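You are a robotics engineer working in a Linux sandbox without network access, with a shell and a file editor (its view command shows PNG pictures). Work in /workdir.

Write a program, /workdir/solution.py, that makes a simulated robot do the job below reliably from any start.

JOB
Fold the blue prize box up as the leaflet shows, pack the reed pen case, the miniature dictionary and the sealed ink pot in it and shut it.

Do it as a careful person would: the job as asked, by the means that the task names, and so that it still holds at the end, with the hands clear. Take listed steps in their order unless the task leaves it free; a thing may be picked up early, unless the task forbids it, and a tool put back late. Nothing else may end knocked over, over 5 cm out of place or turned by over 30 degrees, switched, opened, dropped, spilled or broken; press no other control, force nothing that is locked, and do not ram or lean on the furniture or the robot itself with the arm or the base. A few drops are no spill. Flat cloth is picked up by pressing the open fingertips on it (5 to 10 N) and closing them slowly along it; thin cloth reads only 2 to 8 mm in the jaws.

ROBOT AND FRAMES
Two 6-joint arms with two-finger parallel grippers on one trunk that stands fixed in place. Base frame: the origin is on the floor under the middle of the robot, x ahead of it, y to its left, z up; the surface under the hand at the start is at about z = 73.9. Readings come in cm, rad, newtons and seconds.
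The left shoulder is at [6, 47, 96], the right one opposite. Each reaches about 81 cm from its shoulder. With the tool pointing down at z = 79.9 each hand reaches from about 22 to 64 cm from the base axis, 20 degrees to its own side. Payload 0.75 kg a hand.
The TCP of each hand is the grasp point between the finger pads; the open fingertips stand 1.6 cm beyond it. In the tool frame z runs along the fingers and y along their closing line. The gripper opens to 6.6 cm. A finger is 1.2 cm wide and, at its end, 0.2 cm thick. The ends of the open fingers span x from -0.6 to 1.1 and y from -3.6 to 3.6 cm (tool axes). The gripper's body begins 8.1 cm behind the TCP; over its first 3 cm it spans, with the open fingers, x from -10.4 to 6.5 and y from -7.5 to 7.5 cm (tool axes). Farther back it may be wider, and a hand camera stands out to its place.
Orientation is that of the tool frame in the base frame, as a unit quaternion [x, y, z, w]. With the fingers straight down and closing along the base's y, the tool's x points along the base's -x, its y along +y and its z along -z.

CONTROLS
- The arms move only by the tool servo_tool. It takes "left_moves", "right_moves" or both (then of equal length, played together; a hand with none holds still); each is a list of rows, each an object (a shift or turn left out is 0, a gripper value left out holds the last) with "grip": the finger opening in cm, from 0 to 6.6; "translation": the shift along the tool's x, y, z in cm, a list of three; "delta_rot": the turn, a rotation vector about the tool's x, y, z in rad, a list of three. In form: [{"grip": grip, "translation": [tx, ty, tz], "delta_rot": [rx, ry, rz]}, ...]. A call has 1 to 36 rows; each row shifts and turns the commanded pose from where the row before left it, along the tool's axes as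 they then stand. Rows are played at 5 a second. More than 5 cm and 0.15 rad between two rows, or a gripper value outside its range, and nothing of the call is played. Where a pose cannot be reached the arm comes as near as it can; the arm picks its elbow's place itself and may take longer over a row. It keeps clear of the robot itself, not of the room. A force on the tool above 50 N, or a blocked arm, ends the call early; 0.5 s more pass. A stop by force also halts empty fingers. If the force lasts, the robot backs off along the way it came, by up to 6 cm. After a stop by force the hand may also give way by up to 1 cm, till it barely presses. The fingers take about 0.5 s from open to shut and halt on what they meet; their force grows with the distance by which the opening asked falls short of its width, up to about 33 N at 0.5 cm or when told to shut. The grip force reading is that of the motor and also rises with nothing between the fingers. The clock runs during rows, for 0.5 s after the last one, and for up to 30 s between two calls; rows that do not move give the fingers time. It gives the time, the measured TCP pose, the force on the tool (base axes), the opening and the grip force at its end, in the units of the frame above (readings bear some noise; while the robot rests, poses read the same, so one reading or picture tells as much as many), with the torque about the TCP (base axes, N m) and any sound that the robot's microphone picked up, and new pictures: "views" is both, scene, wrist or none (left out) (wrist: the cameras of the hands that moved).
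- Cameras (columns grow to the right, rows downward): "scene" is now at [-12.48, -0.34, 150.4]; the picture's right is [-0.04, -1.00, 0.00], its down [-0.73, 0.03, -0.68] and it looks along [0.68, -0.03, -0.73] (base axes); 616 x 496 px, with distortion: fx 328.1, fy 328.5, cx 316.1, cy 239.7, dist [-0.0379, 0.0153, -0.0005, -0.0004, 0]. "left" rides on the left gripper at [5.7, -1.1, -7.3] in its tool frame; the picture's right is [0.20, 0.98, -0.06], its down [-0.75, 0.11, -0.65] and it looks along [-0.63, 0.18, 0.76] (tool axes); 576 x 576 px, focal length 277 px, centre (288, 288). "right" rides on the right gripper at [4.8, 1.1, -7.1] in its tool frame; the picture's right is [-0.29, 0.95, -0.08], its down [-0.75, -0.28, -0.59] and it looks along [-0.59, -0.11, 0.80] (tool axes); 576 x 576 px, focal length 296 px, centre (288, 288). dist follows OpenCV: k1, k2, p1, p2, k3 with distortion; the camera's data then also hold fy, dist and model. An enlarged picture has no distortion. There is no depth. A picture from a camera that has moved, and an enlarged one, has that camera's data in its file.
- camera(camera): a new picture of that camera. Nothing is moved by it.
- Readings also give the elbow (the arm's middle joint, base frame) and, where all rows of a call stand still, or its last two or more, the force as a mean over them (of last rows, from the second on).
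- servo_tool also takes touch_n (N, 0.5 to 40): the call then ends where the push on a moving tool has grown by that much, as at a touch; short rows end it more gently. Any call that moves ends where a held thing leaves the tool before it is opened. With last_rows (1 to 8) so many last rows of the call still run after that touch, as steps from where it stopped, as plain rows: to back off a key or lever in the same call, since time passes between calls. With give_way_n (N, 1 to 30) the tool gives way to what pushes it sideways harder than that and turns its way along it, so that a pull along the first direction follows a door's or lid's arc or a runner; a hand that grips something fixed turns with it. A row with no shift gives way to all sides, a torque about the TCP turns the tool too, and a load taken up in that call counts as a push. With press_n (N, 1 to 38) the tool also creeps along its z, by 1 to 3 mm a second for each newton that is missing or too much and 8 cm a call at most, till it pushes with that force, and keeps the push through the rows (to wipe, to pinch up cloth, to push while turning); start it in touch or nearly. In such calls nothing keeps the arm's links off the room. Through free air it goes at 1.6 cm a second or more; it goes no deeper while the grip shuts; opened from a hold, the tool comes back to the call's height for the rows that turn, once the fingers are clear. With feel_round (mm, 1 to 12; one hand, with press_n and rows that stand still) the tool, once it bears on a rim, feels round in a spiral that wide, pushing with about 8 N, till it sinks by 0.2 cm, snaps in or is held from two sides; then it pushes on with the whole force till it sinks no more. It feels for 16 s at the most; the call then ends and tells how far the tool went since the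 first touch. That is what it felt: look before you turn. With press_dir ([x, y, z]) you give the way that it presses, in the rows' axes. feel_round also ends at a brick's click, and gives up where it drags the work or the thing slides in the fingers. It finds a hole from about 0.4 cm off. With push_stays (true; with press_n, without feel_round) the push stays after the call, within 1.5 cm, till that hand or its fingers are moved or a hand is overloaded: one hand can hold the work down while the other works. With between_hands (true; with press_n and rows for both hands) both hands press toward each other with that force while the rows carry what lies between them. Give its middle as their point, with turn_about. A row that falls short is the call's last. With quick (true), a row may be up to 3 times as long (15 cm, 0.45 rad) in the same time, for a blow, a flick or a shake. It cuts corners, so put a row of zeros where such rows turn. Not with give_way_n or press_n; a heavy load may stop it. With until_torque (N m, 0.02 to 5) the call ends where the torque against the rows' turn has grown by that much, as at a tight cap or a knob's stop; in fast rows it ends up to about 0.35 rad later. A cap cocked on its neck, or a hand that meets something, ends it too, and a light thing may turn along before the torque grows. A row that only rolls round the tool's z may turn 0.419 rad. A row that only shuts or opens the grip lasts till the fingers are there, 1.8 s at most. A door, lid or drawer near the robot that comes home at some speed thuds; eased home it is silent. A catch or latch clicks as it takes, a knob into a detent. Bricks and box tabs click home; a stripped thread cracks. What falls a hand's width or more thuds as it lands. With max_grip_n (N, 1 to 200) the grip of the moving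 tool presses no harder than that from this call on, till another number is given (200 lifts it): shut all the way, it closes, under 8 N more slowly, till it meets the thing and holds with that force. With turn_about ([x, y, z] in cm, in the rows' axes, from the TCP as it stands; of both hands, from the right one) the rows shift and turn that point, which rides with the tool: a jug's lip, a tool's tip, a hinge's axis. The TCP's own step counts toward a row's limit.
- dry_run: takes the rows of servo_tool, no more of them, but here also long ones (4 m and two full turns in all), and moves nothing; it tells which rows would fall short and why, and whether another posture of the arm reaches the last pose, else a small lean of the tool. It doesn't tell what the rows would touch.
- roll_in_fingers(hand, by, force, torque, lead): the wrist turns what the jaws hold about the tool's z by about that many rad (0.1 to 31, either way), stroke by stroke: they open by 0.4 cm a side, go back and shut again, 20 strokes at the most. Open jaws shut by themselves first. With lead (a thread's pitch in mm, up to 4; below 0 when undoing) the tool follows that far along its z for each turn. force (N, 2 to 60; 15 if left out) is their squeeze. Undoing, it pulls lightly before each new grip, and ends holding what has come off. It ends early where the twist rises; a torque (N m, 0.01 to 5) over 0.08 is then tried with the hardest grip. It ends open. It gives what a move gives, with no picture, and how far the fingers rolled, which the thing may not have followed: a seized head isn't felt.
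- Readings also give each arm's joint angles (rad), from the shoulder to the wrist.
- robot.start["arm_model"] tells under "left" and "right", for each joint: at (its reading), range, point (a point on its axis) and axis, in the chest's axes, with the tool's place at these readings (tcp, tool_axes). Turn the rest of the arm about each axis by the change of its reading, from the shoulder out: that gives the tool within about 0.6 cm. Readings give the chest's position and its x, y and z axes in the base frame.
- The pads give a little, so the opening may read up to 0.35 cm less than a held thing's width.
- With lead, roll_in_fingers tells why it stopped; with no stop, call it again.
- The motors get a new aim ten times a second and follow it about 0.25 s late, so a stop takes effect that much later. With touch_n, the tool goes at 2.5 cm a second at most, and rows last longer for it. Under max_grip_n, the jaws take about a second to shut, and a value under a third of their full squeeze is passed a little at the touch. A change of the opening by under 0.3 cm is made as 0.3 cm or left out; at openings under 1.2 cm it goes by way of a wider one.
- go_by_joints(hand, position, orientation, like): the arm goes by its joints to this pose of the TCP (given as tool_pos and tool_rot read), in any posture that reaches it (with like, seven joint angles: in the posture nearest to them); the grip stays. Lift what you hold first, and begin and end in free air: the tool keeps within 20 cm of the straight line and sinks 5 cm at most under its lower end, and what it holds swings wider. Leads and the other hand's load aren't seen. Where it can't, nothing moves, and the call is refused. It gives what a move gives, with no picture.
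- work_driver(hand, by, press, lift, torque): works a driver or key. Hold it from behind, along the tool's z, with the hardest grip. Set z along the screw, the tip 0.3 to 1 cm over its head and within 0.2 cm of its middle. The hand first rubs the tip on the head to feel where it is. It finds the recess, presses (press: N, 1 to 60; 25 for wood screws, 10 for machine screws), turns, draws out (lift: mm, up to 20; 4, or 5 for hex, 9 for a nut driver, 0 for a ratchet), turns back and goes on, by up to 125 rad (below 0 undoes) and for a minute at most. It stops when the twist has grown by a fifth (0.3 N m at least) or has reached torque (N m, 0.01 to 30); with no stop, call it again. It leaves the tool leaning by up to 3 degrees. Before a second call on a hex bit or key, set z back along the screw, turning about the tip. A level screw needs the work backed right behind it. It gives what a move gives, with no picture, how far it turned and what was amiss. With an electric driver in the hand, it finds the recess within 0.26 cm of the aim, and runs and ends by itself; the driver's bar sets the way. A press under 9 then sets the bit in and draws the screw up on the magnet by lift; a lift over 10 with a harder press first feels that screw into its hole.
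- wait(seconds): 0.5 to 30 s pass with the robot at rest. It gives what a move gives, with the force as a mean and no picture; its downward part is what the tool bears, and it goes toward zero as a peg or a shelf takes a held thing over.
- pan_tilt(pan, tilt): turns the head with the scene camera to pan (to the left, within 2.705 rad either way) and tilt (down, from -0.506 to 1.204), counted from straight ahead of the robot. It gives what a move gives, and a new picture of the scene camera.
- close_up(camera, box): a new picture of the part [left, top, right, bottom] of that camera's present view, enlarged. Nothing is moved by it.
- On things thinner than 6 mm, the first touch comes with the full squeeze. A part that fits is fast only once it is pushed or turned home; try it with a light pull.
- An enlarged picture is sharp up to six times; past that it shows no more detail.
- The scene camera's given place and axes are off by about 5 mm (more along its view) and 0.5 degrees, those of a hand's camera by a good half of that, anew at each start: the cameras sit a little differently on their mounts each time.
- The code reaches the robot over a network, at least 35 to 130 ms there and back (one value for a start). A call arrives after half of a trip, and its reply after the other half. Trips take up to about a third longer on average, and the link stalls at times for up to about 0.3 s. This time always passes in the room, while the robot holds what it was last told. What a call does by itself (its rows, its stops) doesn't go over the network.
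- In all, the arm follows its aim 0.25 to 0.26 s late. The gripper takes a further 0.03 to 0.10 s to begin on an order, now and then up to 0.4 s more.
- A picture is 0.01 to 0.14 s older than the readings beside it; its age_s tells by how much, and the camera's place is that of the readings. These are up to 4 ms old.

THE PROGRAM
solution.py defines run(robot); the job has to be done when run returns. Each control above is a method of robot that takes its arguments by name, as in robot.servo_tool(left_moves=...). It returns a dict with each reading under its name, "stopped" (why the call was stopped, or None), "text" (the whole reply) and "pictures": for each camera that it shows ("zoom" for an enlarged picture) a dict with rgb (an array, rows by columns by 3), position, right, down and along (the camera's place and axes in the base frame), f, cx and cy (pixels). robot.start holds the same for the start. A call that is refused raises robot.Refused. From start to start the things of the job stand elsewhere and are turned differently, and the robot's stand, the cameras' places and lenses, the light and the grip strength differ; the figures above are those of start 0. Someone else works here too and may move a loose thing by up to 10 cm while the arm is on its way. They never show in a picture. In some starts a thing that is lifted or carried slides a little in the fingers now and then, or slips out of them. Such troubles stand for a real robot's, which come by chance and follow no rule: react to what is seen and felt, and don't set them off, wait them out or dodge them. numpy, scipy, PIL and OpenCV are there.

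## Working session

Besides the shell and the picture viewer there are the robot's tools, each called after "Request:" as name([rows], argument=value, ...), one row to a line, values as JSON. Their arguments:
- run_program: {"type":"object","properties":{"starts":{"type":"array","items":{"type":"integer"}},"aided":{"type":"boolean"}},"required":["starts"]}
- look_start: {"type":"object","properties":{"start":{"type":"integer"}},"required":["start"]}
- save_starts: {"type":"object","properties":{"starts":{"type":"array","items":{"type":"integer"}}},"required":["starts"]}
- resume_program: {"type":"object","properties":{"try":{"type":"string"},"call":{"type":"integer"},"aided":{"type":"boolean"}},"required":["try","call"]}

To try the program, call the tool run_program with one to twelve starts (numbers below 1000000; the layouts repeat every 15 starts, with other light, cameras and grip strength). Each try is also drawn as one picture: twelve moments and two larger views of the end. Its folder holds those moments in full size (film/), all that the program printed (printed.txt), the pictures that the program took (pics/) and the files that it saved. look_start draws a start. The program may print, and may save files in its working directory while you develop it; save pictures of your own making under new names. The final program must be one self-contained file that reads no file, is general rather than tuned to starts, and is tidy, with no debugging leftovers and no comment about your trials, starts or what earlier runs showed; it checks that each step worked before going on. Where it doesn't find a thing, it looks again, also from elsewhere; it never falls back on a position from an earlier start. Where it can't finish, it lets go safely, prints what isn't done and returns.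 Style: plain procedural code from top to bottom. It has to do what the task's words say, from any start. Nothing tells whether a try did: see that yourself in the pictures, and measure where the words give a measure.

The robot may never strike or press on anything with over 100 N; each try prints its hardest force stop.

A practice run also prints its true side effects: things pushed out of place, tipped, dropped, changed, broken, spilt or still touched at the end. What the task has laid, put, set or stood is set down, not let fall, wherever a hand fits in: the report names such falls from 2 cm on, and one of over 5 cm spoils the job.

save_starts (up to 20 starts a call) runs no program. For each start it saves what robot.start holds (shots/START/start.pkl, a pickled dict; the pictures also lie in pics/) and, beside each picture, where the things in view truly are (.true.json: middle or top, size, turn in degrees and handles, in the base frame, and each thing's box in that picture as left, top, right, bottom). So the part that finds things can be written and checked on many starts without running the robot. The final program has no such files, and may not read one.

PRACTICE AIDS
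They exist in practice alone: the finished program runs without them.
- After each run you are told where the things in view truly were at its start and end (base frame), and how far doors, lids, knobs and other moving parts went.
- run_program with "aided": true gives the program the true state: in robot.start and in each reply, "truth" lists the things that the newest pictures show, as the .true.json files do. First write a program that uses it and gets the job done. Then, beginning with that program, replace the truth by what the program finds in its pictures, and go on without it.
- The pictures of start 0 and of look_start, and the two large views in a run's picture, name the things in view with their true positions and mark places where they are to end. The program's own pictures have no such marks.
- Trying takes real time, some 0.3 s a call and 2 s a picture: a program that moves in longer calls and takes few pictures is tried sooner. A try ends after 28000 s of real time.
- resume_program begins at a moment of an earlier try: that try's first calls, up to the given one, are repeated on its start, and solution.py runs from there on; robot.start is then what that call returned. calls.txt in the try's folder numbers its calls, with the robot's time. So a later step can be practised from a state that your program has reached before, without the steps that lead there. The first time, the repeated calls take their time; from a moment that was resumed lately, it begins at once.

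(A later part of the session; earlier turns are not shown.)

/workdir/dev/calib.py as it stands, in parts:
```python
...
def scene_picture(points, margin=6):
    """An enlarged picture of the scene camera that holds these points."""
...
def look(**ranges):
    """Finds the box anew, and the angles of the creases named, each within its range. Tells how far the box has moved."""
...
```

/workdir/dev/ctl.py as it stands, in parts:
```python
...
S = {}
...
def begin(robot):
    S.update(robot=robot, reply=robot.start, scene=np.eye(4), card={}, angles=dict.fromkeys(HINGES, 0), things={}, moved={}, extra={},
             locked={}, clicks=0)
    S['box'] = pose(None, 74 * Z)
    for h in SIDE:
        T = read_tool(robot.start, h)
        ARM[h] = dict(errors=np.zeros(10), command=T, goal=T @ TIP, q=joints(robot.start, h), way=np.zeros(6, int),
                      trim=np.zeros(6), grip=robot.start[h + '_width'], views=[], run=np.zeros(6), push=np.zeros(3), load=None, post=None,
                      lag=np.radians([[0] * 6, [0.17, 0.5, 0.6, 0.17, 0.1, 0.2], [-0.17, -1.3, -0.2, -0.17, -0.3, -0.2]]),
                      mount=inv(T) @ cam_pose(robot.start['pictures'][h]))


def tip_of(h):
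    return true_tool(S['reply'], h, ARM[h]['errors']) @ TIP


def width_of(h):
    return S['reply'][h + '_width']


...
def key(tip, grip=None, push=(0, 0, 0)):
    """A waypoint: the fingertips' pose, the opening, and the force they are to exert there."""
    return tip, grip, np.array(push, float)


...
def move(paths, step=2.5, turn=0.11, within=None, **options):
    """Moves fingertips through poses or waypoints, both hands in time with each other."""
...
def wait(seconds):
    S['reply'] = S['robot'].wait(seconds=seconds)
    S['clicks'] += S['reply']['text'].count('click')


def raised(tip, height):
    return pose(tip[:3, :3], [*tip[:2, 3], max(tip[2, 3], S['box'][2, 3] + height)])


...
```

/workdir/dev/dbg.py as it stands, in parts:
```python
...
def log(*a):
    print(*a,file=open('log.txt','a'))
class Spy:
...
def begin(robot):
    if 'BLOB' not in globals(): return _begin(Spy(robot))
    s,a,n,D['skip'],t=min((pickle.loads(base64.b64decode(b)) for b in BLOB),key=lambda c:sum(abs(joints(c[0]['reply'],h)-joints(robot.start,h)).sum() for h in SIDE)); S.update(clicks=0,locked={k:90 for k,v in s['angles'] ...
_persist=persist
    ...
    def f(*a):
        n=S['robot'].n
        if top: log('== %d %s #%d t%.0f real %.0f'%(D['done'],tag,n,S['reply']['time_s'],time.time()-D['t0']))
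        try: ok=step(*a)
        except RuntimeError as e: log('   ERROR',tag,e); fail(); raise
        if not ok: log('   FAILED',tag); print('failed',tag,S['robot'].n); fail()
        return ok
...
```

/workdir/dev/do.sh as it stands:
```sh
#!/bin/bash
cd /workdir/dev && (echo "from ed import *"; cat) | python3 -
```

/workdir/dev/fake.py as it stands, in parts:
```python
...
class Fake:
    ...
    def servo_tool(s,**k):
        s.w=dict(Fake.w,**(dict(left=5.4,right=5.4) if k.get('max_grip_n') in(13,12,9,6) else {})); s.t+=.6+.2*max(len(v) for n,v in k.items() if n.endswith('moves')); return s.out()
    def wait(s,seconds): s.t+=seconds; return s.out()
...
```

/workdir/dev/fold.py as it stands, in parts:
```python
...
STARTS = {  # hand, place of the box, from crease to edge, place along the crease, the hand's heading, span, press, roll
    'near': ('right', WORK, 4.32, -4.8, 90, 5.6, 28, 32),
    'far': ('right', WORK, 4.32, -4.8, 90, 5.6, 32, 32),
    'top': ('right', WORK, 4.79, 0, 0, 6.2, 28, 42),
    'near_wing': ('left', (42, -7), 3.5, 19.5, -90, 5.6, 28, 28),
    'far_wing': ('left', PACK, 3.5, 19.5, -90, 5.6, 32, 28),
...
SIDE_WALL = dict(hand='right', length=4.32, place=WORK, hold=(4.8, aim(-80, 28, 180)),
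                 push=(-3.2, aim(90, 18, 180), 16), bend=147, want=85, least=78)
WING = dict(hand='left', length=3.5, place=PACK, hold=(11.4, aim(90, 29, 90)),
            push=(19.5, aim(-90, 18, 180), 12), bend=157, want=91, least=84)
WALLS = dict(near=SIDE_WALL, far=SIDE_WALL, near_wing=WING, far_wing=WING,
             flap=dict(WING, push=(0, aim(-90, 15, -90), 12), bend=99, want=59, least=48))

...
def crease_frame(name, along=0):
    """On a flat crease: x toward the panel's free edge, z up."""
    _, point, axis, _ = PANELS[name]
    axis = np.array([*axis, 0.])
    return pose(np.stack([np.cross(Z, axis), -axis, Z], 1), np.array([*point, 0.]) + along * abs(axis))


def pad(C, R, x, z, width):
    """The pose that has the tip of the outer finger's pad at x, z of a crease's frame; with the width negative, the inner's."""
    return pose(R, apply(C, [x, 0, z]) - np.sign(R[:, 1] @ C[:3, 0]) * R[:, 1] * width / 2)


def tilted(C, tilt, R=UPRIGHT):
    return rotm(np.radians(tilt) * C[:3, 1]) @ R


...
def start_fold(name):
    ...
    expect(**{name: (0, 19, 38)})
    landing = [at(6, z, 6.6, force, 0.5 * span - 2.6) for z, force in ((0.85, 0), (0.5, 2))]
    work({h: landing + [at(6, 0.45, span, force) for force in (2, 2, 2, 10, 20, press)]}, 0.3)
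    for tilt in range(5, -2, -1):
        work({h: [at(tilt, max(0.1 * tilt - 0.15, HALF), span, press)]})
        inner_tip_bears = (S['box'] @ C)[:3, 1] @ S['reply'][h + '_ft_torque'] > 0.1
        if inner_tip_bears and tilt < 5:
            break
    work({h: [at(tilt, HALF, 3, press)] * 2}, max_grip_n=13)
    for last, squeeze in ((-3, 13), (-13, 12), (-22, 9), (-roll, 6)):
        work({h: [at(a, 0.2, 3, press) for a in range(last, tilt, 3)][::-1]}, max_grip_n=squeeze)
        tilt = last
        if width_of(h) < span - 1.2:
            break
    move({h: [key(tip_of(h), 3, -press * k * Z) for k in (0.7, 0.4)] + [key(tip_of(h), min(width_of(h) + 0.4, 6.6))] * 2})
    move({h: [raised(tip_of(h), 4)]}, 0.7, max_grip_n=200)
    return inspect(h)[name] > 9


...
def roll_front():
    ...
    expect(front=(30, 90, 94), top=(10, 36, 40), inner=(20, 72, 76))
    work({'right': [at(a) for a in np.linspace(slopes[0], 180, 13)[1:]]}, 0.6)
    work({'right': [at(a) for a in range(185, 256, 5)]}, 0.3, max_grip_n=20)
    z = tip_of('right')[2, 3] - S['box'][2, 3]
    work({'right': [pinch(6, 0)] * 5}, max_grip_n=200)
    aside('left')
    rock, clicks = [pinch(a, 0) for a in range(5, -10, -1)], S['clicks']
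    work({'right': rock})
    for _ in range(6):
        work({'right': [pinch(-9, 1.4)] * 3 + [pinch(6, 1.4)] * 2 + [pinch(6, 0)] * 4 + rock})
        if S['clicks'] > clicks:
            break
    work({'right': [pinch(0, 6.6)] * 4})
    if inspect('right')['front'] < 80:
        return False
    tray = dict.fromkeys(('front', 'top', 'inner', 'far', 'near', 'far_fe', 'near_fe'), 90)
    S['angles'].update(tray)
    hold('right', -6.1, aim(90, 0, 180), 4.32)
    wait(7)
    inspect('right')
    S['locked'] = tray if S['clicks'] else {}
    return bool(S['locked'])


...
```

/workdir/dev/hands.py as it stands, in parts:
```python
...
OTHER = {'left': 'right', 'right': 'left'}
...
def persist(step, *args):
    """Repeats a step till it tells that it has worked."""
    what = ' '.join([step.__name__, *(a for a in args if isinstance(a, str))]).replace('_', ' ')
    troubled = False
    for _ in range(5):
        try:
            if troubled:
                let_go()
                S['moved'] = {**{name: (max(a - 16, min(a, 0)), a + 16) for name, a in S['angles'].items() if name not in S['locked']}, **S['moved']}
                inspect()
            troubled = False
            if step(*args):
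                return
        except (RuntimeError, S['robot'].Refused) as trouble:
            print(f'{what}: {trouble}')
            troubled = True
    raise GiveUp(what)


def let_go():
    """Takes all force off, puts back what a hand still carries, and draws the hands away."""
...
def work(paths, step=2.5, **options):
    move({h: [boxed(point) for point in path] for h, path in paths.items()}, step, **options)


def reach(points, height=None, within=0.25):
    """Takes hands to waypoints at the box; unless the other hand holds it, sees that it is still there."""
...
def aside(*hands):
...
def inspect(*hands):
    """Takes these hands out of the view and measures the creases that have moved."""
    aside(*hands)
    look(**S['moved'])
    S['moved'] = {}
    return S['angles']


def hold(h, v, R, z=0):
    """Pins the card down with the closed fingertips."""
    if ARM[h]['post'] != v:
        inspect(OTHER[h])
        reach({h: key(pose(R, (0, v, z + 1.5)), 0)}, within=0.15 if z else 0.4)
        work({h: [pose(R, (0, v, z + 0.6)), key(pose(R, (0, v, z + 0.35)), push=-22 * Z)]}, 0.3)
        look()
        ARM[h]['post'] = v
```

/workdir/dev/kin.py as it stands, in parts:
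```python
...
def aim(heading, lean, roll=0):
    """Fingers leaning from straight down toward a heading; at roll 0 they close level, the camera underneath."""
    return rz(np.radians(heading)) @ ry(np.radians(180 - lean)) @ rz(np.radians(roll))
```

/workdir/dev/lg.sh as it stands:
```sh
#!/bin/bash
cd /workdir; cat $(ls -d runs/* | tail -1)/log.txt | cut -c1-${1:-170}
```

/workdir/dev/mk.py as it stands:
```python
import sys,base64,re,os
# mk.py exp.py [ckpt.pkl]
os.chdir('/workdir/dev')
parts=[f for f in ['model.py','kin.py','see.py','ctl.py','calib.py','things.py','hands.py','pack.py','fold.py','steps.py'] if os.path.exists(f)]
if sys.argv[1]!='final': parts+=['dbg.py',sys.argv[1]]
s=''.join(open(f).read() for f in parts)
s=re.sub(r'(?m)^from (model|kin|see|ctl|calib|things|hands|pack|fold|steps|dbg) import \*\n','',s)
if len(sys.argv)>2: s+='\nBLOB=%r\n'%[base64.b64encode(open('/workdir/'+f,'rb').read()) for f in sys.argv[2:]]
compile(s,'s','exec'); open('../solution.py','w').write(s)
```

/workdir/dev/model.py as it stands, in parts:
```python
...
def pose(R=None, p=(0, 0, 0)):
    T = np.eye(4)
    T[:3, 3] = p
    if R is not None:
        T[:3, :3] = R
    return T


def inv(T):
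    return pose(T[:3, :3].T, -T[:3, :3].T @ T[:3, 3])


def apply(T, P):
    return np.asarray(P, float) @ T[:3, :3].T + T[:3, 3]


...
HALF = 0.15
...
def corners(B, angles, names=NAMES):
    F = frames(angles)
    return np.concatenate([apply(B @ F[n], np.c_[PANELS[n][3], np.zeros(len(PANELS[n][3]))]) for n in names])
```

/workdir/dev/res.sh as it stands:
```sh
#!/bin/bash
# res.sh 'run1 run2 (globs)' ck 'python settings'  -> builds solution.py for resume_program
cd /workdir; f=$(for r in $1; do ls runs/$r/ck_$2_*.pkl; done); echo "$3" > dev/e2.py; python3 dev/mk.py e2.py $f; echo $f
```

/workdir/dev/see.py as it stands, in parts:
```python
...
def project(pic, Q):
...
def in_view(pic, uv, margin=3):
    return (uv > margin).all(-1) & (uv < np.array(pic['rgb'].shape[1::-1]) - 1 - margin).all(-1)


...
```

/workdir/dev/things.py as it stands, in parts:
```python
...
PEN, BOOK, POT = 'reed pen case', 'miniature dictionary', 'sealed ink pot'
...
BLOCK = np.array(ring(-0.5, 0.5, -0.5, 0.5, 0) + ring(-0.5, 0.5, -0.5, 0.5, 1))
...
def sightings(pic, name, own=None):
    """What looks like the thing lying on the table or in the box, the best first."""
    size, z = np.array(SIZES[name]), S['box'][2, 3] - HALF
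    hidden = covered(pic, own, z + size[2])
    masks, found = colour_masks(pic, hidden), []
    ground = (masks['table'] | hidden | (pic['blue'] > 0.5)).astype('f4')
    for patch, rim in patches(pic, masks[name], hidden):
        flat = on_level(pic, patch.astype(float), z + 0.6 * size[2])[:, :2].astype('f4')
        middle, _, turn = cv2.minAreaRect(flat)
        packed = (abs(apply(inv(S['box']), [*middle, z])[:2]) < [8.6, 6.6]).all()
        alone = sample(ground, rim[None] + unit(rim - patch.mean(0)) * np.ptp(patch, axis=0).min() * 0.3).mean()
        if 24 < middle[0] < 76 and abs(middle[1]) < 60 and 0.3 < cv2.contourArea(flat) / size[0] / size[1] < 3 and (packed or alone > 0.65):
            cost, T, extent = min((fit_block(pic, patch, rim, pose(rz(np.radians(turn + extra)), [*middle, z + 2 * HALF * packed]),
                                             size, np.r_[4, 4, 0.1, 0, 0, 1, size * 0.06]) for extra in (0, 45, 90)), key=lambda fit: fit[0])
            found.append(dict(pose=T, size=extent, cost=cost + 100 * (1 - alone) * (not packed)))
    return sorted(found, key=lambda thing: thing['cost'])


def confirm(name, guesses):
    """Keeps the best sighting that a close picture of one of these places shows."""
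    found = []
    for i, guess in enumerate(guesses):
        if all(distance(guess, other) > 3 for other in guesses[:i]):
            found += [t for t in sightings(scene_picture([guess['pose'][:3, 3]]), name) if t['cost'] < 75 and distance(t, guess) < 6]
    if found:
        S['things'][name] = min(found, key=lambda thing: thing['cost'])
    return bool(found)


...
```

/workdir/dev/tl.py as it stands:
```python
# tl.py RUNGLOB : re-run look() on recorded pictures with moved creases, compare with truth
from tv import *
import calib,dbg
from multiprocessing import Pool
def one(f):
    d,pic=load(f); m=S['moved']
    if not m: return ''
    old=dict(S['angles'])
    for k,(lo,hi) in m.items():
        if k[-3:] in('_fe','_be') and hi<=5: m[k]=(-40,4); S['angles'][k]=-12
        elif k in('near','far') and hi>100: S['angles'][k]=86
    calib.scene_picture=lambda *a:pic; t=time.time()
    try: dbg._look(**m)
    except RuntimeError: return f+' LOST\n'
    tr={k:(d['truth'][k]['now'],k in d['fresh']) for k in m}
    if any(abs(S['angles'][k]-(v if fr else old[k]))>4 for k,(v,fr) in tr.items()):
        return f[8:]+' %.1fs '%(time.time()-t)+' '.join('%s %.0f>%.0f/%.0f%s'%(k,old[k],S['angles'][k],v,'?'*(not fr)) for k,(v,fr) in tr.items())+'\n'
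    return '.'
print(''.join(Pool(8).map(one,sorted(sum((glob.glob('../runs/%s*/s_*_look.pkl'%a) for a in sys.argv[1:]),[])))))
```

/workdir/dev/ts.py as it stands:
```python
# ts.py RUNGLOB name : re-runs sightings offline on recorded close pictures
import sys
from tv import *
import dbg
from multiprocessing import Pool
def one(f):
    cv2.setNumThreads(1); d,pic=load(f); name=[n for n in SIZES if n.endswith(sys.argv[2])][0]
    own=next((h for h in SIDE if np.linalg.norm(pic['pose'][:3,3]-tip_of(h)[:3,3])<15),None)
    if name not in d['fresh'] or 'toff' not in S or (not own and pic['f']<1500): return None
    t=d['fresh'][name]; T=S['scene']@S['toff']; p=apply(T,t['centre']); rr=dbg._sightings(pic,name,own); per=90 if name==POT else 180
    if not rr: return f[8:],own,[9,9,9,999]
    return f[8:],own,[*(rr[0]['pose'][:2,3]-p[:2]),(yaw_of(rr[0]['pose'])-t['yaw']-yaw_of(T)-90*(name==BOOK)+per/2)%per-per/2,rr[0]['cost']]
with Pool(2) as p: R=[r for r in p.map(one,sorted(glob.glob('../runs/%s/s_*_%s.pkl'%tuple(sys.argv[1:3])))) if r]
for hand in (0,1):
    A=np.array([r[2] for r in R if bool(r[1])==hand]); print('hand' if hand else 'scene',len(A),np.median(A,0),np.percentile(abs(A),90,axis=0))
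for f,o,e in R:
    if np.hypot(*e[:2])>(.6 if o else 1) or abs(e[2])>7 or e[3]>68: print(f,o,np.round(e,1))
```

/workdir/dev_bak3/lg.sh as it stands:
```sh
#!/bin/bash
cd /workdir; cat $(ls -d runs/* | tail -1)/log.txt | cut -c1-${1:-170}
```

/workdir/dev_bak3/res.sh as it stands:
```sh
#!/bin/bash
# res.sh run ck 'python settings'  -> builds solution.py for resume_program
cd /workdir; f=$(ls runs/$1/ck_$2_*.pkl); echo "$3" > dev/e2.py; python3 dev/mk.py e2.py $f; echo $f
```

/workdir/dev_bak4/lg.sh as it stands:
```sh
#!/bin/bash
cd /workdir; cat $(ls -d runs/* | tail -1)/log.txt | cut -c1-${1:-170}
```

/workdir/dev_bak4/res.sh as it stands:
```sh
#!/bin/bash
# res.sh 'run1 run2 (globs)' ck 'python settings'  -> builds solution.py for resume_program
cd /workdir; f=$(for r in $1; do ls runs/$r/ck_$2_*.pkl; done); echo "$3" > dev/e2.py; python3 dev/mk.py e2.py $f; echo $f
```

View /tmp/t.png

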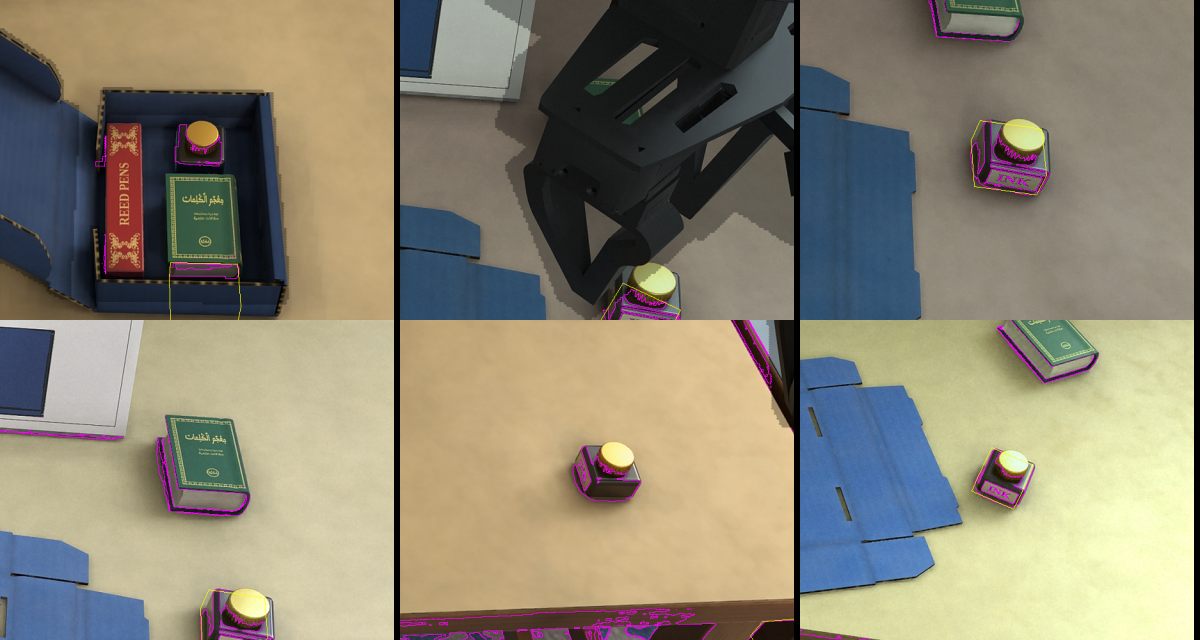

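```bash
cd /workdir && dev/do.sh <<'E'
sub('things.py','''            found.append(dict(pose=T, size=extent, cost=cost + 100 * (1 - alone) * (not packed)))
''','''            outline = cv2.convexHull(project(pic, apply(inv(pic['pose']) @ T, BLOCK * extent)).astype('i4'))
            inside = cv2.fillConvexPoly(np.zeros(hidden.shape, 'u1'), outline, 1)
            foreign = sum((inside * masks[other]).sum() for other in {PEN, BOOK} - {name}) / (inside.sum() + 1)
            unseen = max(0.6 - cv2.contourArea(patch) / (cv2.contourArea(outline) + 1), 0)
            found.append(dict(pose=T, size=extent, cost=cost + 400 * (foreign + unseen) + 100 * (1 - alone) * (not packed)))
''')
sub('things.py',"t['cost'] < 75","t['cost'] < 120")
sub('pack.py',"t['cost'] < 75","t['cost'] < 120")
sub('ts.py',"    if not rr:","    bad=[(int(r['cost']),r['pose'][:2,3].round()) for r in rr if np.linalg.norm(r['pose'][:2,3]-p[:2])>=4 and r['cost']<150]; rr=[r for r in rr if np.linalg.norm(r['pose'][:2,3]-p[:2])<4]\n    if bad: print('FALSE',f[8:],own,bad)\n    if not in_view(pic,project(pic,apply(inv(pic['pose']),p)),60): return None\n    if not rr:")
sub('ts.py',"e[3]>68","e[3]>85")
E
cd dev; for n in pot dictionary case; do python3 ts.py '0[56][58]*' $n; done; python3 tl.py 065 | tr -d '.' | cut -c1-150
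```

```text
scene 63 [-0.15  0.21  0.77 37.91] [ 0.39  0.34  3.15 63.8 ]
hand 23 [-0.09  0.06  0.2  22.53] [ 0.37  0.31  1.78 53.98]
058_start16/s_050_pot.pkl right [ 0.2  0.7 -1.1 66.3]
058_start16/s_053_pot.pkl None [-0.9  0.4 -3.5 50.1]
065_start41/s_479_pot.pkl None [ -0.1   0.4 -38.5  54.4]
scene 58 [ 0.14 -0.09  0.24  9.35] [ 0.24  0.18  0.68 17.69]
hand 18 [ 0.14 -0.05  0.41 17.59] [ 1.74  0.66  1.61 81.98]
058_start23/s_042_dictionary.pkl right [ 1.3  0.7  0.3 84.3]
058_start23/s_048_dictionary.pkl right [ 2.8  0.4  1.4 76.3]
058_start23/s_060_dictionary.pkl right [ 1.3  0.7  0.5 81. ]
058_start23/s_066_dictionary.pkl right [  9   9   9 999]
058_start29/s_044_dictionary.pkl right [ 0.7 -0.   2.  36.2]
scene 52 [0.01 0.06 0.11 2.34] [0.2  0.15 0.59 8.32]
hand 13 [-0.14  0.09 -0.09  1.61] [0.49 0.21 0.57 6.67]
058_start17/s_443_case.pkl left [-1.1  0.5  0.2  1.6]
065_start31/s_237_lookpkl 36s top 17>17/9
065_start31/s_255_lookpkl 44s front 50>50/52 top 22>21/16 inner 9>10/13
065_start31/s_266_lookpkl 41s front 89>89/89 top 42>42/86 inner 84>84/93
065_start36/s_237_lookpkl 36s top 19>19/4
065_start36/s_252_lookpkl 41s front 48>48/52 top 26>25/7 inner 9>10/24
065_start36/s_262_lookpkl 40s front 89>89/89 top 40>40/80 inner 81>81/99
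065_start36/s_526_lookpkl 461s back 87>87/88? lid 93>93/93 flap 94>94/86 far_wing 90>90/100? near_wing 91>93/92
065_start37/s_246_lookpkl 30s top 17>17/8
065_start37/s_263_lookpkl 39s front 49>50/52 top 28>27/16 inner 4>5/14
065_start37/s_275_lookpkl 40s front 89>89/89 top 40>39/90 inner 79>80/89
065_start37/s_545_lookpkl 439s back 87>87/88? lid 96>96/94 flap 86>86/85 far_wing 90>90/89? near_wing 84>80/96
065_start41/s_162_lookpkl 40s far 84>84/83 far_fe -0>-0/-14? far_be -12>-12/-1
065_start41/s_261_lookpkl 39s front 89>89/89 top 38>38/93 inner 78>78/86
065_start41/s_515_lookpkl 191s back 87>87/88? lid 97>97/95 flap 86>86/84 far_wing 90>90/102? near_wing 91>93/88
065_start42/s_180_lookpkl 41s far 84>84/83 far_fe 0>0/-14? far_be -12>-12/-1
065_start42/s_254_lookpkl 30s top 15>15/8
065_start42/s_271_lookpkl 44s front 51>51/53 top 28>27/15 inner 2>2/12
065_start42/s_283_lookpkl 42s front 90>90/90 top 39>39/77 inner 80>80/102
065_start43/s_287_lookpkl 78s front -1>-1/0 top 10>6/0 inner 5>9/15 back -1>-1/-0? lid 1>1/-0 flap 1>0/0 far 86>86/85? far_fe 87>87/87 far_be 86>86/86
065_start43/s_305_lookpkl 44s front 49>49/52 top 25>23/10 inner 8>10/20
065_start43/s_320_lookpkl 43s front 89>89/89 top 39>39/83 inner 78>79/96
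065_start43/s_585_lookpkl 85s back 87>87/89? lid 93>93/93 flap 86>86/86 far_wing 90>90/92? near_wing 89>89/95
```

```bash
cd /workdir; dev/res.sh "065_start35" 09 "D.update(maxfail=1,stop=10)
_w=work
def work(p,*a,**k):
    _w(p,*a,**k)
    if list(p)==['right']: rep('right',str(np.round(S['reply']['right_ft_torque'][1],2))); peek('')
"
```

```text
runs/065_start35/ck_09_103.pkl
```

Request:
resume_program(try="065_start35", call=103, aided=true)

```text
start 35: the program ran to its end; ended at 205 s after 37 calls; force stops 0; side effects: none; picture: runs/066_start35/film.png
truly, at the start (base frame, cm): blue prize box middle [46.7, -11.1, 74.7], turned 5.0 degrees; reed pen case middle [50.6, 27.3, 75.7], turned -39.0 degrees; blue prize box inside top [46.7, -10.9, 74.9], turned 5.0 degrees; miniature dictionary middle [51.7, -36.5, 75.8], turned -123.0 degrees; sealed ink pot middle [39.5, -40.1, 76.2], turned -124.0 degrees; blue prize box left lid wing middle [35.3, 5.4, 74.7], turned to 0.0 degrees (shut 90.0, open 0.0); blue prize box left back ear middle [35.1, -3.3, 74.7], turned to 0.0 degrees (shut 90.0, open 0.0); blue prize box lid middle [45.1, 6.0, 74.7], turned to -0.0 degrees (shut 90.0, open 0.0); blue prize box back wall middle [45.9, -2.3, 74.7], turned to -0.0 degrees (shut 90.0, open 0.0); blue prize box left side middle [35.9, -12.1, 74.7], turned to 0.0 degrees (shut 90.0, open 0.0); blue prize box lid flap middle [44.4, 13.8, 74.7], turned to 0.0 degrees (shut 90.0, open 0.0); blue prize box inner wall middle [47.9, -24.8, 74.7], turned to 0.0 degrees (shut 90.0, open 0.0); blue prize box left front ear middle [36.7, -21.1, 74.7], turned to -0.0 degrees (shut 90.0, open 0.0); blue prize box wall top middle [47.7, -22.3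, 74.7], turned to -0.0 degrees (shut 90.0, open 0.0); blue prize box front wall middle [47.5, -19.9, 74.7], turned to -0.0 degrees (shut 90.0, open 0.0); blue prize box right lid wing middle [54.8, 7.1, 74.7], turned to 0.0 degrees (shut 90.0, open 0.0)
truly, at the end (base frame, cm): blue prize box middle [39.0, -8.2, 74.7], turned -1.0 degrees; reed pen case middle [50.6, 27.3, 75.7], turned -39.0 degrees; blue prize box inside top [39.0, -8.0, 74.9], turned -1.0 degrees; miniature dictionary middle [51.7, -36.5, 75.8], turned -123.0 degrees; sealed ink pot middle [39.5, -40.1, 76.2], turned -124.0 degrees; blue prize box lid flap middle [39.6, 16.8, 74.7], turned to 0.0 degrees (shut 90.0, open 0.0); blue prize box inner wall middle [38.6, -22.0, 74.7], turned to -0.0 degrees (shut 90.0, open 0.0); blue prize box wall top middle [38.7, -19.5, 74.7], turned to -0.0 degrees (shut 90.0, open 0.0); blue prize box lid middle [39.4, 8.9, 74.7], turned to 0.0 degrees (shut 90.0, open 0.0); blue prize box front wall middle [38.7, -17.0, 74.7], turned to 0.1 degrees (shut 90.0, open 0.0); blue prize box left lid wing middle [29.6, 9.4, 74.7], turned to 0.0 degrees (shut 90.0, open 0.0); blue prize box left front ear middle [28.0, -17.0, 75.4], turned to 0.0 degrees (shut 90.0, open 0.0); blue prize box right front ear middle [49.5, -17.5, 74.7], turned to 0.0 degrees (shut 90.0, open 0.0); blue prize box right lid wing middle [49.2, 8.9, 74.7], turned to 0.0 degrees (shut 90.0, open 0.0); blue prize box back wall middle [39.2, 0.6, 74.7], turned to -0.0 degrees (shut 90.0, open 0.0); blue prize box left back ear middle [28.5, 0.8, 75.4], turned to 0.0 degrees (shut 90.0, open 0.0)
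truly, parts that move: blue prize box left lid wing turns from 90 (shut) to 0 (open) degrees: 0 at the start, 0 to 0 on the way, 0 at the end; blue prize box left back ear turns from 90 (shut) to 0 (open) degrees: 0 at the start, 0 to 0 on the way, 0 at the end; blue prize box lid turns from 90 (shut) to 0 (open) degrees: -0 at the start, -0 to -0 on the way, 0 at the end; blue prize box back wall turns from 90 (shut) to 0 (open) degrees: -0 at the start, -0 to -0 on the way, -0 at the end; blue prize box left side turns from 90 (shut) to 0 (open) degrees: 0 at the start, 0 to 44.9 on the way, 18.7 at the end; blue prize box lid flap turns from 90 (shut) to 0 (open) degrees: 0 at the start, 0 to 0 on the way, 0 at the end; blue prize box inner wall turns from 90 (shut) to 0 (open) degrees: 0 at the start, 0 to 0 on the way, -0 at the end; blue prize box left front ear turns from 90 (shut) to 0 (open) degrees: -0 at the start, -0 to -0 on the way, 0 at the end
failed start_fold far 139
```

```bash
cd /workdir && dev/lg.sh | cut -c1-170 | sed 's/push.*F/F/; s/  */ /g' | tail -n +4
```

```text
 look #112 d1.0 s0.88 (40.3 -8.9 0.6) 
 look #114 d0.0 s0.85 (40.3 -8.9 0.6) 
 0.11 right goal [10.16 -4.8 1.22] at [10.08 -4.98 0.86] F [-0.3, -1.1, 1.1] w 6.59 0.1
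 #120 [39.8, -8.2] 1.0 
 look #121 d0.0 s0.88 (40.3 -8.9 0.6) 
 -1.07 right goal [ 9.96 -4.8 0.17] at [10.1 -4.8 0.06] F [11.3, 9.9, 40.5] w 5.5 0.0
 #123 [39.7, -8.1] 1.0 
 -0.46 right goal [ 9.96 -4.8 0.11] at [ 9.96 -4.85 0.05] F [16.0, 12.3, 15.2] w 5.66 2.9
 #125 [39.7, -8.1] 1.0 
 -0.47 right goal [ 9.96 -4.8 0.06] at [ 9.95 -4.85 0.02] F [14.1, 11.3, 16.0] w 5.66 2.5
 #127 [39.7, -8.1] 1.0 
 0.57 right goal [ 9.97 -4.8 0.01] at [ 9.8 -4.99 0. ] F [15.5, 10.6, 18.1] w 5.62 1.1
 #129 [39.6, -8.1] 1.0 
 0.17 right goal [ 9.97 -4.8 0.01] at [ 9.72 -5.08 0.02] F [4.8, 3.6, 15.4] w 5.42 12.1
 #131 [39.5, -8.1] 0.0 
 0.31 right goal [ 9.97 -4.8 0.34] at [ 9.55 -5.19 0.27] F [9.7, 5.5, 17.2] w 5.26 12.6
 #133 far=6 [39.3, -8.2] 0.0 
 0.39 right goal [ 9.9 -4.8 0.81] at [ 8.31 -5.29 0.45] F [0.7, 3.3, 21.7] w 2.96 0.0
 #135 far=0 [39.2, -8.2] -1.0 
 look #139 d1.0 s0.89 (39.5 -8.9 -2.1) 
 FAILED start_fold far
 failed #140 [39.0, -8.2] -1.0 
```

```bash
cd /workdir && cat > /tmp/b.py <<'E'
def bench(name,sq,step,pre,press=None,last=-6):
    h, place, length, along, heading, span, p0, roll = STARTS[name]; press=press or p0
    C = crease_frame(name, along)
    def at(tilt, z, grip, force, out=0):
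        return key(pad(C, tilted(C, tilt, aim(heading, 0)), length - span - 0.1 + out, z, 0.2 - span), grip, -force * Z)
    _persist(slide_box, place, 2.5)
    aside(OTHER[h])
    reach({h: at(6, 1.5, 6.6, 0, 0.5 * span - 2.6)}, within=0.15)
    landing = [at(6, z, 6.6, force, 0.5 * span - 2.6) for z, force in ((0.85, 0), (0.5, 2))]
    work({h: landing + [at(6, 0.45, span, force) for force in (2, 2, 2, 10, 20, press)]}, 0.3)
    for tilt in range(5, -2, -1):
        work({h: [at(tilt, max(0.1 * tilt - 0.15, HALF), span, press)]})
        if (S['box'] @ C)[:3, 1] @ S['reply'][h + '_ft_torque'] > 0.1 and tilt < 5: break
    work({h: [at(tilt, HALF, 3, press)] * pre+[at(a, 0.2, 3, press) for a in range(last, tilt, step)][::-1]}, max_grip_n=sq)
    w=width_of(h); p=(inv(S['box'])@tip_of(h))[:3,3]; scene_picture(corners(S['box'],S['angles']),14); a=S['robot'].fresh.get(name,{}).get('now')
    S['reply']=S['robot'].wait(seconds=1); scene_picture(corners(S['box'],S['angles']),14)
    log('BENCH',sq,step,pre,press,'tilt',tilt,'w',w,width_of(h),'at',p,'angle',a,S['robot'].fresh.get(name,{}).get('now'))
    move({h: [key(tip_of(h), 3, -press * k * Z) for k in (0.7, 0.4)] + [key(tip_of(h), min(width_of(h) + 0.4, 6.6))] * 2})
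    move({h: [raised(tip_of(h), 4)]}, 0.7, max_grip_n=200)
    inspect(h); log('BENCH   rest',S['robot'].truth[name]['now'])
def run(robot):
    begin(robot)
    for a in [(13,3,4),(13,5,3),(16,3,4),(20,3,4),(10,3,4),(16,3,4,24),(25,3,4),(13,3,4)]:
        try: bench('far',*a)
        except RuntimeError as e: log('BENCH',a,e); let_go(); look()
E
dev/res.sh "065_start35" 09 "$(cat /tmp/b.py)"; cp /tmp/b.py dev/e3.py
```

```text
runs/065_start35/ck_09_103.pkl
```

Request:
resume_program(try="065_start35", call=103, aided=true)

```text
start 35: the program ran to its end; ended at 462 s after 176 calls; force stops 0; side effects: none; picture: runs/067_start35/film.png
truly, at the start (base frame, cm): blue prize box middle [46.7, -11.1, 74.7], turned 5.0 degrees; reed pen case middle [50.6, 27.3, 75.7], turned -39.0 degrees; blue prize box inside top [46.7, -10.9, 74.9], turned 5.0 degrees; miniature dictionary middle [51.7, -36.5, 75.8], turned -123.0 degrees; sealed ink pot middle [39.5, -40.1, 76.2], turned -124.0 degrees; blue prize box left lid wing middle [35.3, 5.4, 74.7], turned to 0.0 degrees (shut 90.0, open 0.0); blue prize box left back ear middle [35.1, -3.3, 74.7], turned to 0.0 degrees (shut 90.0, open 0.0); blue prize box lid middle [45.1, 6.0, 74.7], turned to -0.0 degrees (shut 90.0, open 0.0); blue prize box back wall middle [45.9, -2.3, 74.7], turned to -0.0 degrees (shut 90.0, open 0.0); blue prize box left side middle [35.9, -12.1, 74.7], turned to 0.0 degrees (shut 90.0, open 0.0); blue prize box lid flap middle [44.4, 13.8, 74.7], turned to 0.0 degrees (shut 90.0, open 0.0); blue prize box inner wall middle [47.9, -24.8, 74.7], turned to 0.0 degrees (shut 90.0, open 0.0); blue prize box left front ear middle [36.7, -21.1, 74.7], turned to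 -0.0 degrees (shut 90.0, open 0.0); blue prize box wall top middle [47.7, -22.3, 74.7], turned to -0.0 degrees (shut 90.0, open 0.0); blue prize box front wall middle [47.5, -19.9, 74.7], turned to -0.0 degrees (shut 90.0, open 0.0); blue prize box right lid wing middle [54.8, 7.1, 74.7], turned to 0.0 degrees (shut 90.0, open 0.0)
truly, at the end (base frame, cm): blue prize box middle [37.2, -8.0, 74.7], turned -11.0 degrees; reed pen case middle [50.6, 27.3, 75.7], turned -39.0 degrees; blue prize box inside top [37.2, -7.8, 74.9], turned -11.0 degrees; miniature dictionary middle [51.7, -36.5, 75.8], turned -123.0 degrees; blue prize box lid flap middle [41.7, 16.6, 74.7], turned to 0.0 degrees (shut 90.0, open 0.0); blue prize box inner wall middle [34.6, -21.5, 74.8], turned to -0.0 degrees (shut 90.0, open 0.0); blue prize box wall top middle [35.1, -19.1, 74.8], turned to -0.1 degrees (shut 90.0, open 0.0); blue prize box left lid wing middle [30.7, 10.9, 74.7], turned to 0.1 degrees (shut 90.0, open 0.0); blue prize box front wall middle [35.5, -16.6, 74.8], turned to 0.3 degrees (shut 90.0, open 0.0); blue prize box lid middle [40.3, 8.9, 74.7], turned to -0.0 degrees (shut 90.0, open 0.0); blue prize box left front ear middle [25.0, -14.9, 75.4], turned to -0.1 degrees (shut 90.0, open 0.0); blue prize box right front ear middle [46.1, -18.8, 74.8], turned to 0.2 degrees (shut 90.0, open 0.0); blue prize box left back ear middle [28.3, 2.6, 75.4], turned to 0.0 degrees (shut 90.0, open 0.0); blue prize box right lid wing middle [50.0, 7.3, 74.7], turned to 0.1 degrees (shut 90.0, open 0.0); blue prize box back wall middle [38.8, 0.7, 74.7], turned to -0.0 degrees (shut 90.0, open 0.0); blue prize box left side middle [26.6, -6.0, 75.4], turned to 18.6 degrees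 (shut 90.0, open 0.0)
truly, parts that move: blue prize box left lid wing turns from 90 (shut) to 0 (open) degrees: 0 at the start, 0 to 0.1 on the way, 0.1 at the end; blue prize box left back ear turns from 90 (shut) to 0 (open) degrees: 0 at the start, 0 to 0 on the way, 0 at the end; blue prize box lid turns from 90 (shut) to 0 (open) degrees: -0 at the start, -0 to -0 on the way, -0 at the end; blue prize box back wall turns from 90 (shut) to 0 (open) degrees: -0 at the start, -0 to -0 on the way, -0 at the end; blue prize box left side turns from 90 (shut) to 0 (open) degrees: 0 at the start, 0 to 18.7 on the way, 18.6 at the end; blue prize box lid flap turns from 90 (shut) to 0 (open) degrees: 0 at the start, 0 to 0 on the way, 0 at the end; blue prize box inner wall turns from 90 (shut) to 0 (open) degrees: 0 at the start, 0 to 0 on the way, -0 at the end; blue prize box left front ear turns from 90 (shut) to 0 (open) degrees: -0 at the start, -0.1 to -0 on the way, -0.1 at the end
```

```bash
cd /workdir && dev/lg.sh | grep BENCH | cut -c7-170
```

```text
13 3 4 32 tilt 3 w 3.12 3.08 at [ 8.59 -5.18  0.26] angle 0.5 0.5
  rest 0.5
13 5 3 32 tilt 3 w 5.3 5.3 at [ 9.48 -5.33  0.39] angle 9.6 9.6
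  rest 0.2
16 3 4 32 tilt 3 w 3.71 3.04 at [ 8.98 -5.21  0.3 ] angle 0.9 0.9
  rest 0.9
20 3 4 32 tilt 3 w 3.0 3.0 at [ 9.02 -5.32  0.27] angle 1.0 1.0
  rest 1.0
10 3 4 32 tilt 3 w 5.42 5.42 at [ 9.88 -5.26  0.44] angle 11.4 11.4
  rest 0.0
16 3 4 24 tilt 3 w 3.04 3.04 at [ 9.2  -4.99  0.31] angle 0.6 0.6
  rest 0.6
25 3 4 32 tilt 3 w 3.12 3.12 at [ 9.79 -5.2   0.3 ] angle -0.0 -0.0
  rest -0.0
13 3 4 32 tilt 3 w 5.38 5.38 at [ 9.86 -5.12  0.44] angle 10.0 10.0
  rest 10.0
```

```bash
cd /workdir; dev/do.sh <<'E'
sub('fold.py','''    work({h: [at(tilt, HALF, 3, press)] * 2}, max_grip_n=13)
    for last, squeeze in ((-3, 13), (-13, 12), (-22, 9), (-roll, 6)):
        work({h: [at(a, 0.2, 3, press) for a in range(last, tilt, 3)][::-1]}, max_grip_n=squeeze)
''','''    squeeze = S['squeezes'][0]
    work({h: [at(tilt, HALF, 3, press)] * 2}, max_grip_n=squeeze)
    for last, limit in ((-4, 13), (-13, 12), (-22, 9), (-roll, 6)):
        work({h: [at(a, 0.2, 3, press) for a in range(last, tilt, 3)][::-1]}, max_grip_n=min(squeeze, limit))
''')
sub('fold.py',"min(width_of(h) + 0.4, 6.6)","width_of(h) + 0.4")
sub('fold.py','''    return inspect(h)[name] > 9
''','''    if inspect(h)[name] <= 9:
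        S['squeezes'] = S['squeezes'][1:] + [squeeze]
    return S['angles'][name] > 9
''')
sub('ctl.py',"locked={}, clicks=0)","locked={}, clicks=0, squeezes=[10.5, 12.5, 8.5])")
sub('dbg.py',"S.update(clicks=0,","S.update(clicks=0,squeezes=[10.5,12.5,8.5],")
sub('hands.py',"for _ in range(5):","for _ in range(6):")
sub('fold.py',"bend=147, want=85","bend=145, want=84")
sub('fold.py',"hold=(11.4, aim(90, 29, 90)),","hold=(12, aim(90, 29, 90), 28),")
sub('fold.py',"flap=dict(WING, push","flap=dict(WING, hold=(14, aim(90, 32, 90), 26), push")
sub('hands.py',"def hold(h, v, R, z=0):","def hold(h, v, R, force=22, z=0):")
sub('hands.py',"key(pose(R, (0, v, z + 0.35)), push=-22 * Z)]}","*(key(pose(R, (0, v, z + 0.35)), push=-k * force * Z) for k in (0.4, 0.8, 1))]}")
sub('fold.py',"aim(90, 0, 180), 4.32)","aim(90, 0, 180), 28, 4.32)")
sub('fake.py',"text=''","text='click'")
sub('fake.py',"in(13,12,9,6)","in(10.5,9,6)")
E
python3 dev/mk.py e0.py && python3 dev/fake.py 6 | tail -2; grep -B1 CHECK /tmp/fake/log.txt | grep -v "^--" | sed 's/t[0-9]* real.*//' | cut -c1-100 | tr '\n' ' '
```

```text
The box is folded, packed and shut.
time 776.8 calls 290
   [50 95s] click    CHECK 51 {'right low': -0.7}    [57 117s] click    CHECK 58 {'hands': -0.2}    [181 467s] click    CHECK 182 {'left low': -0.3}    [219 557s] click    CHECK 220 {'hands': -0.3} 
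```

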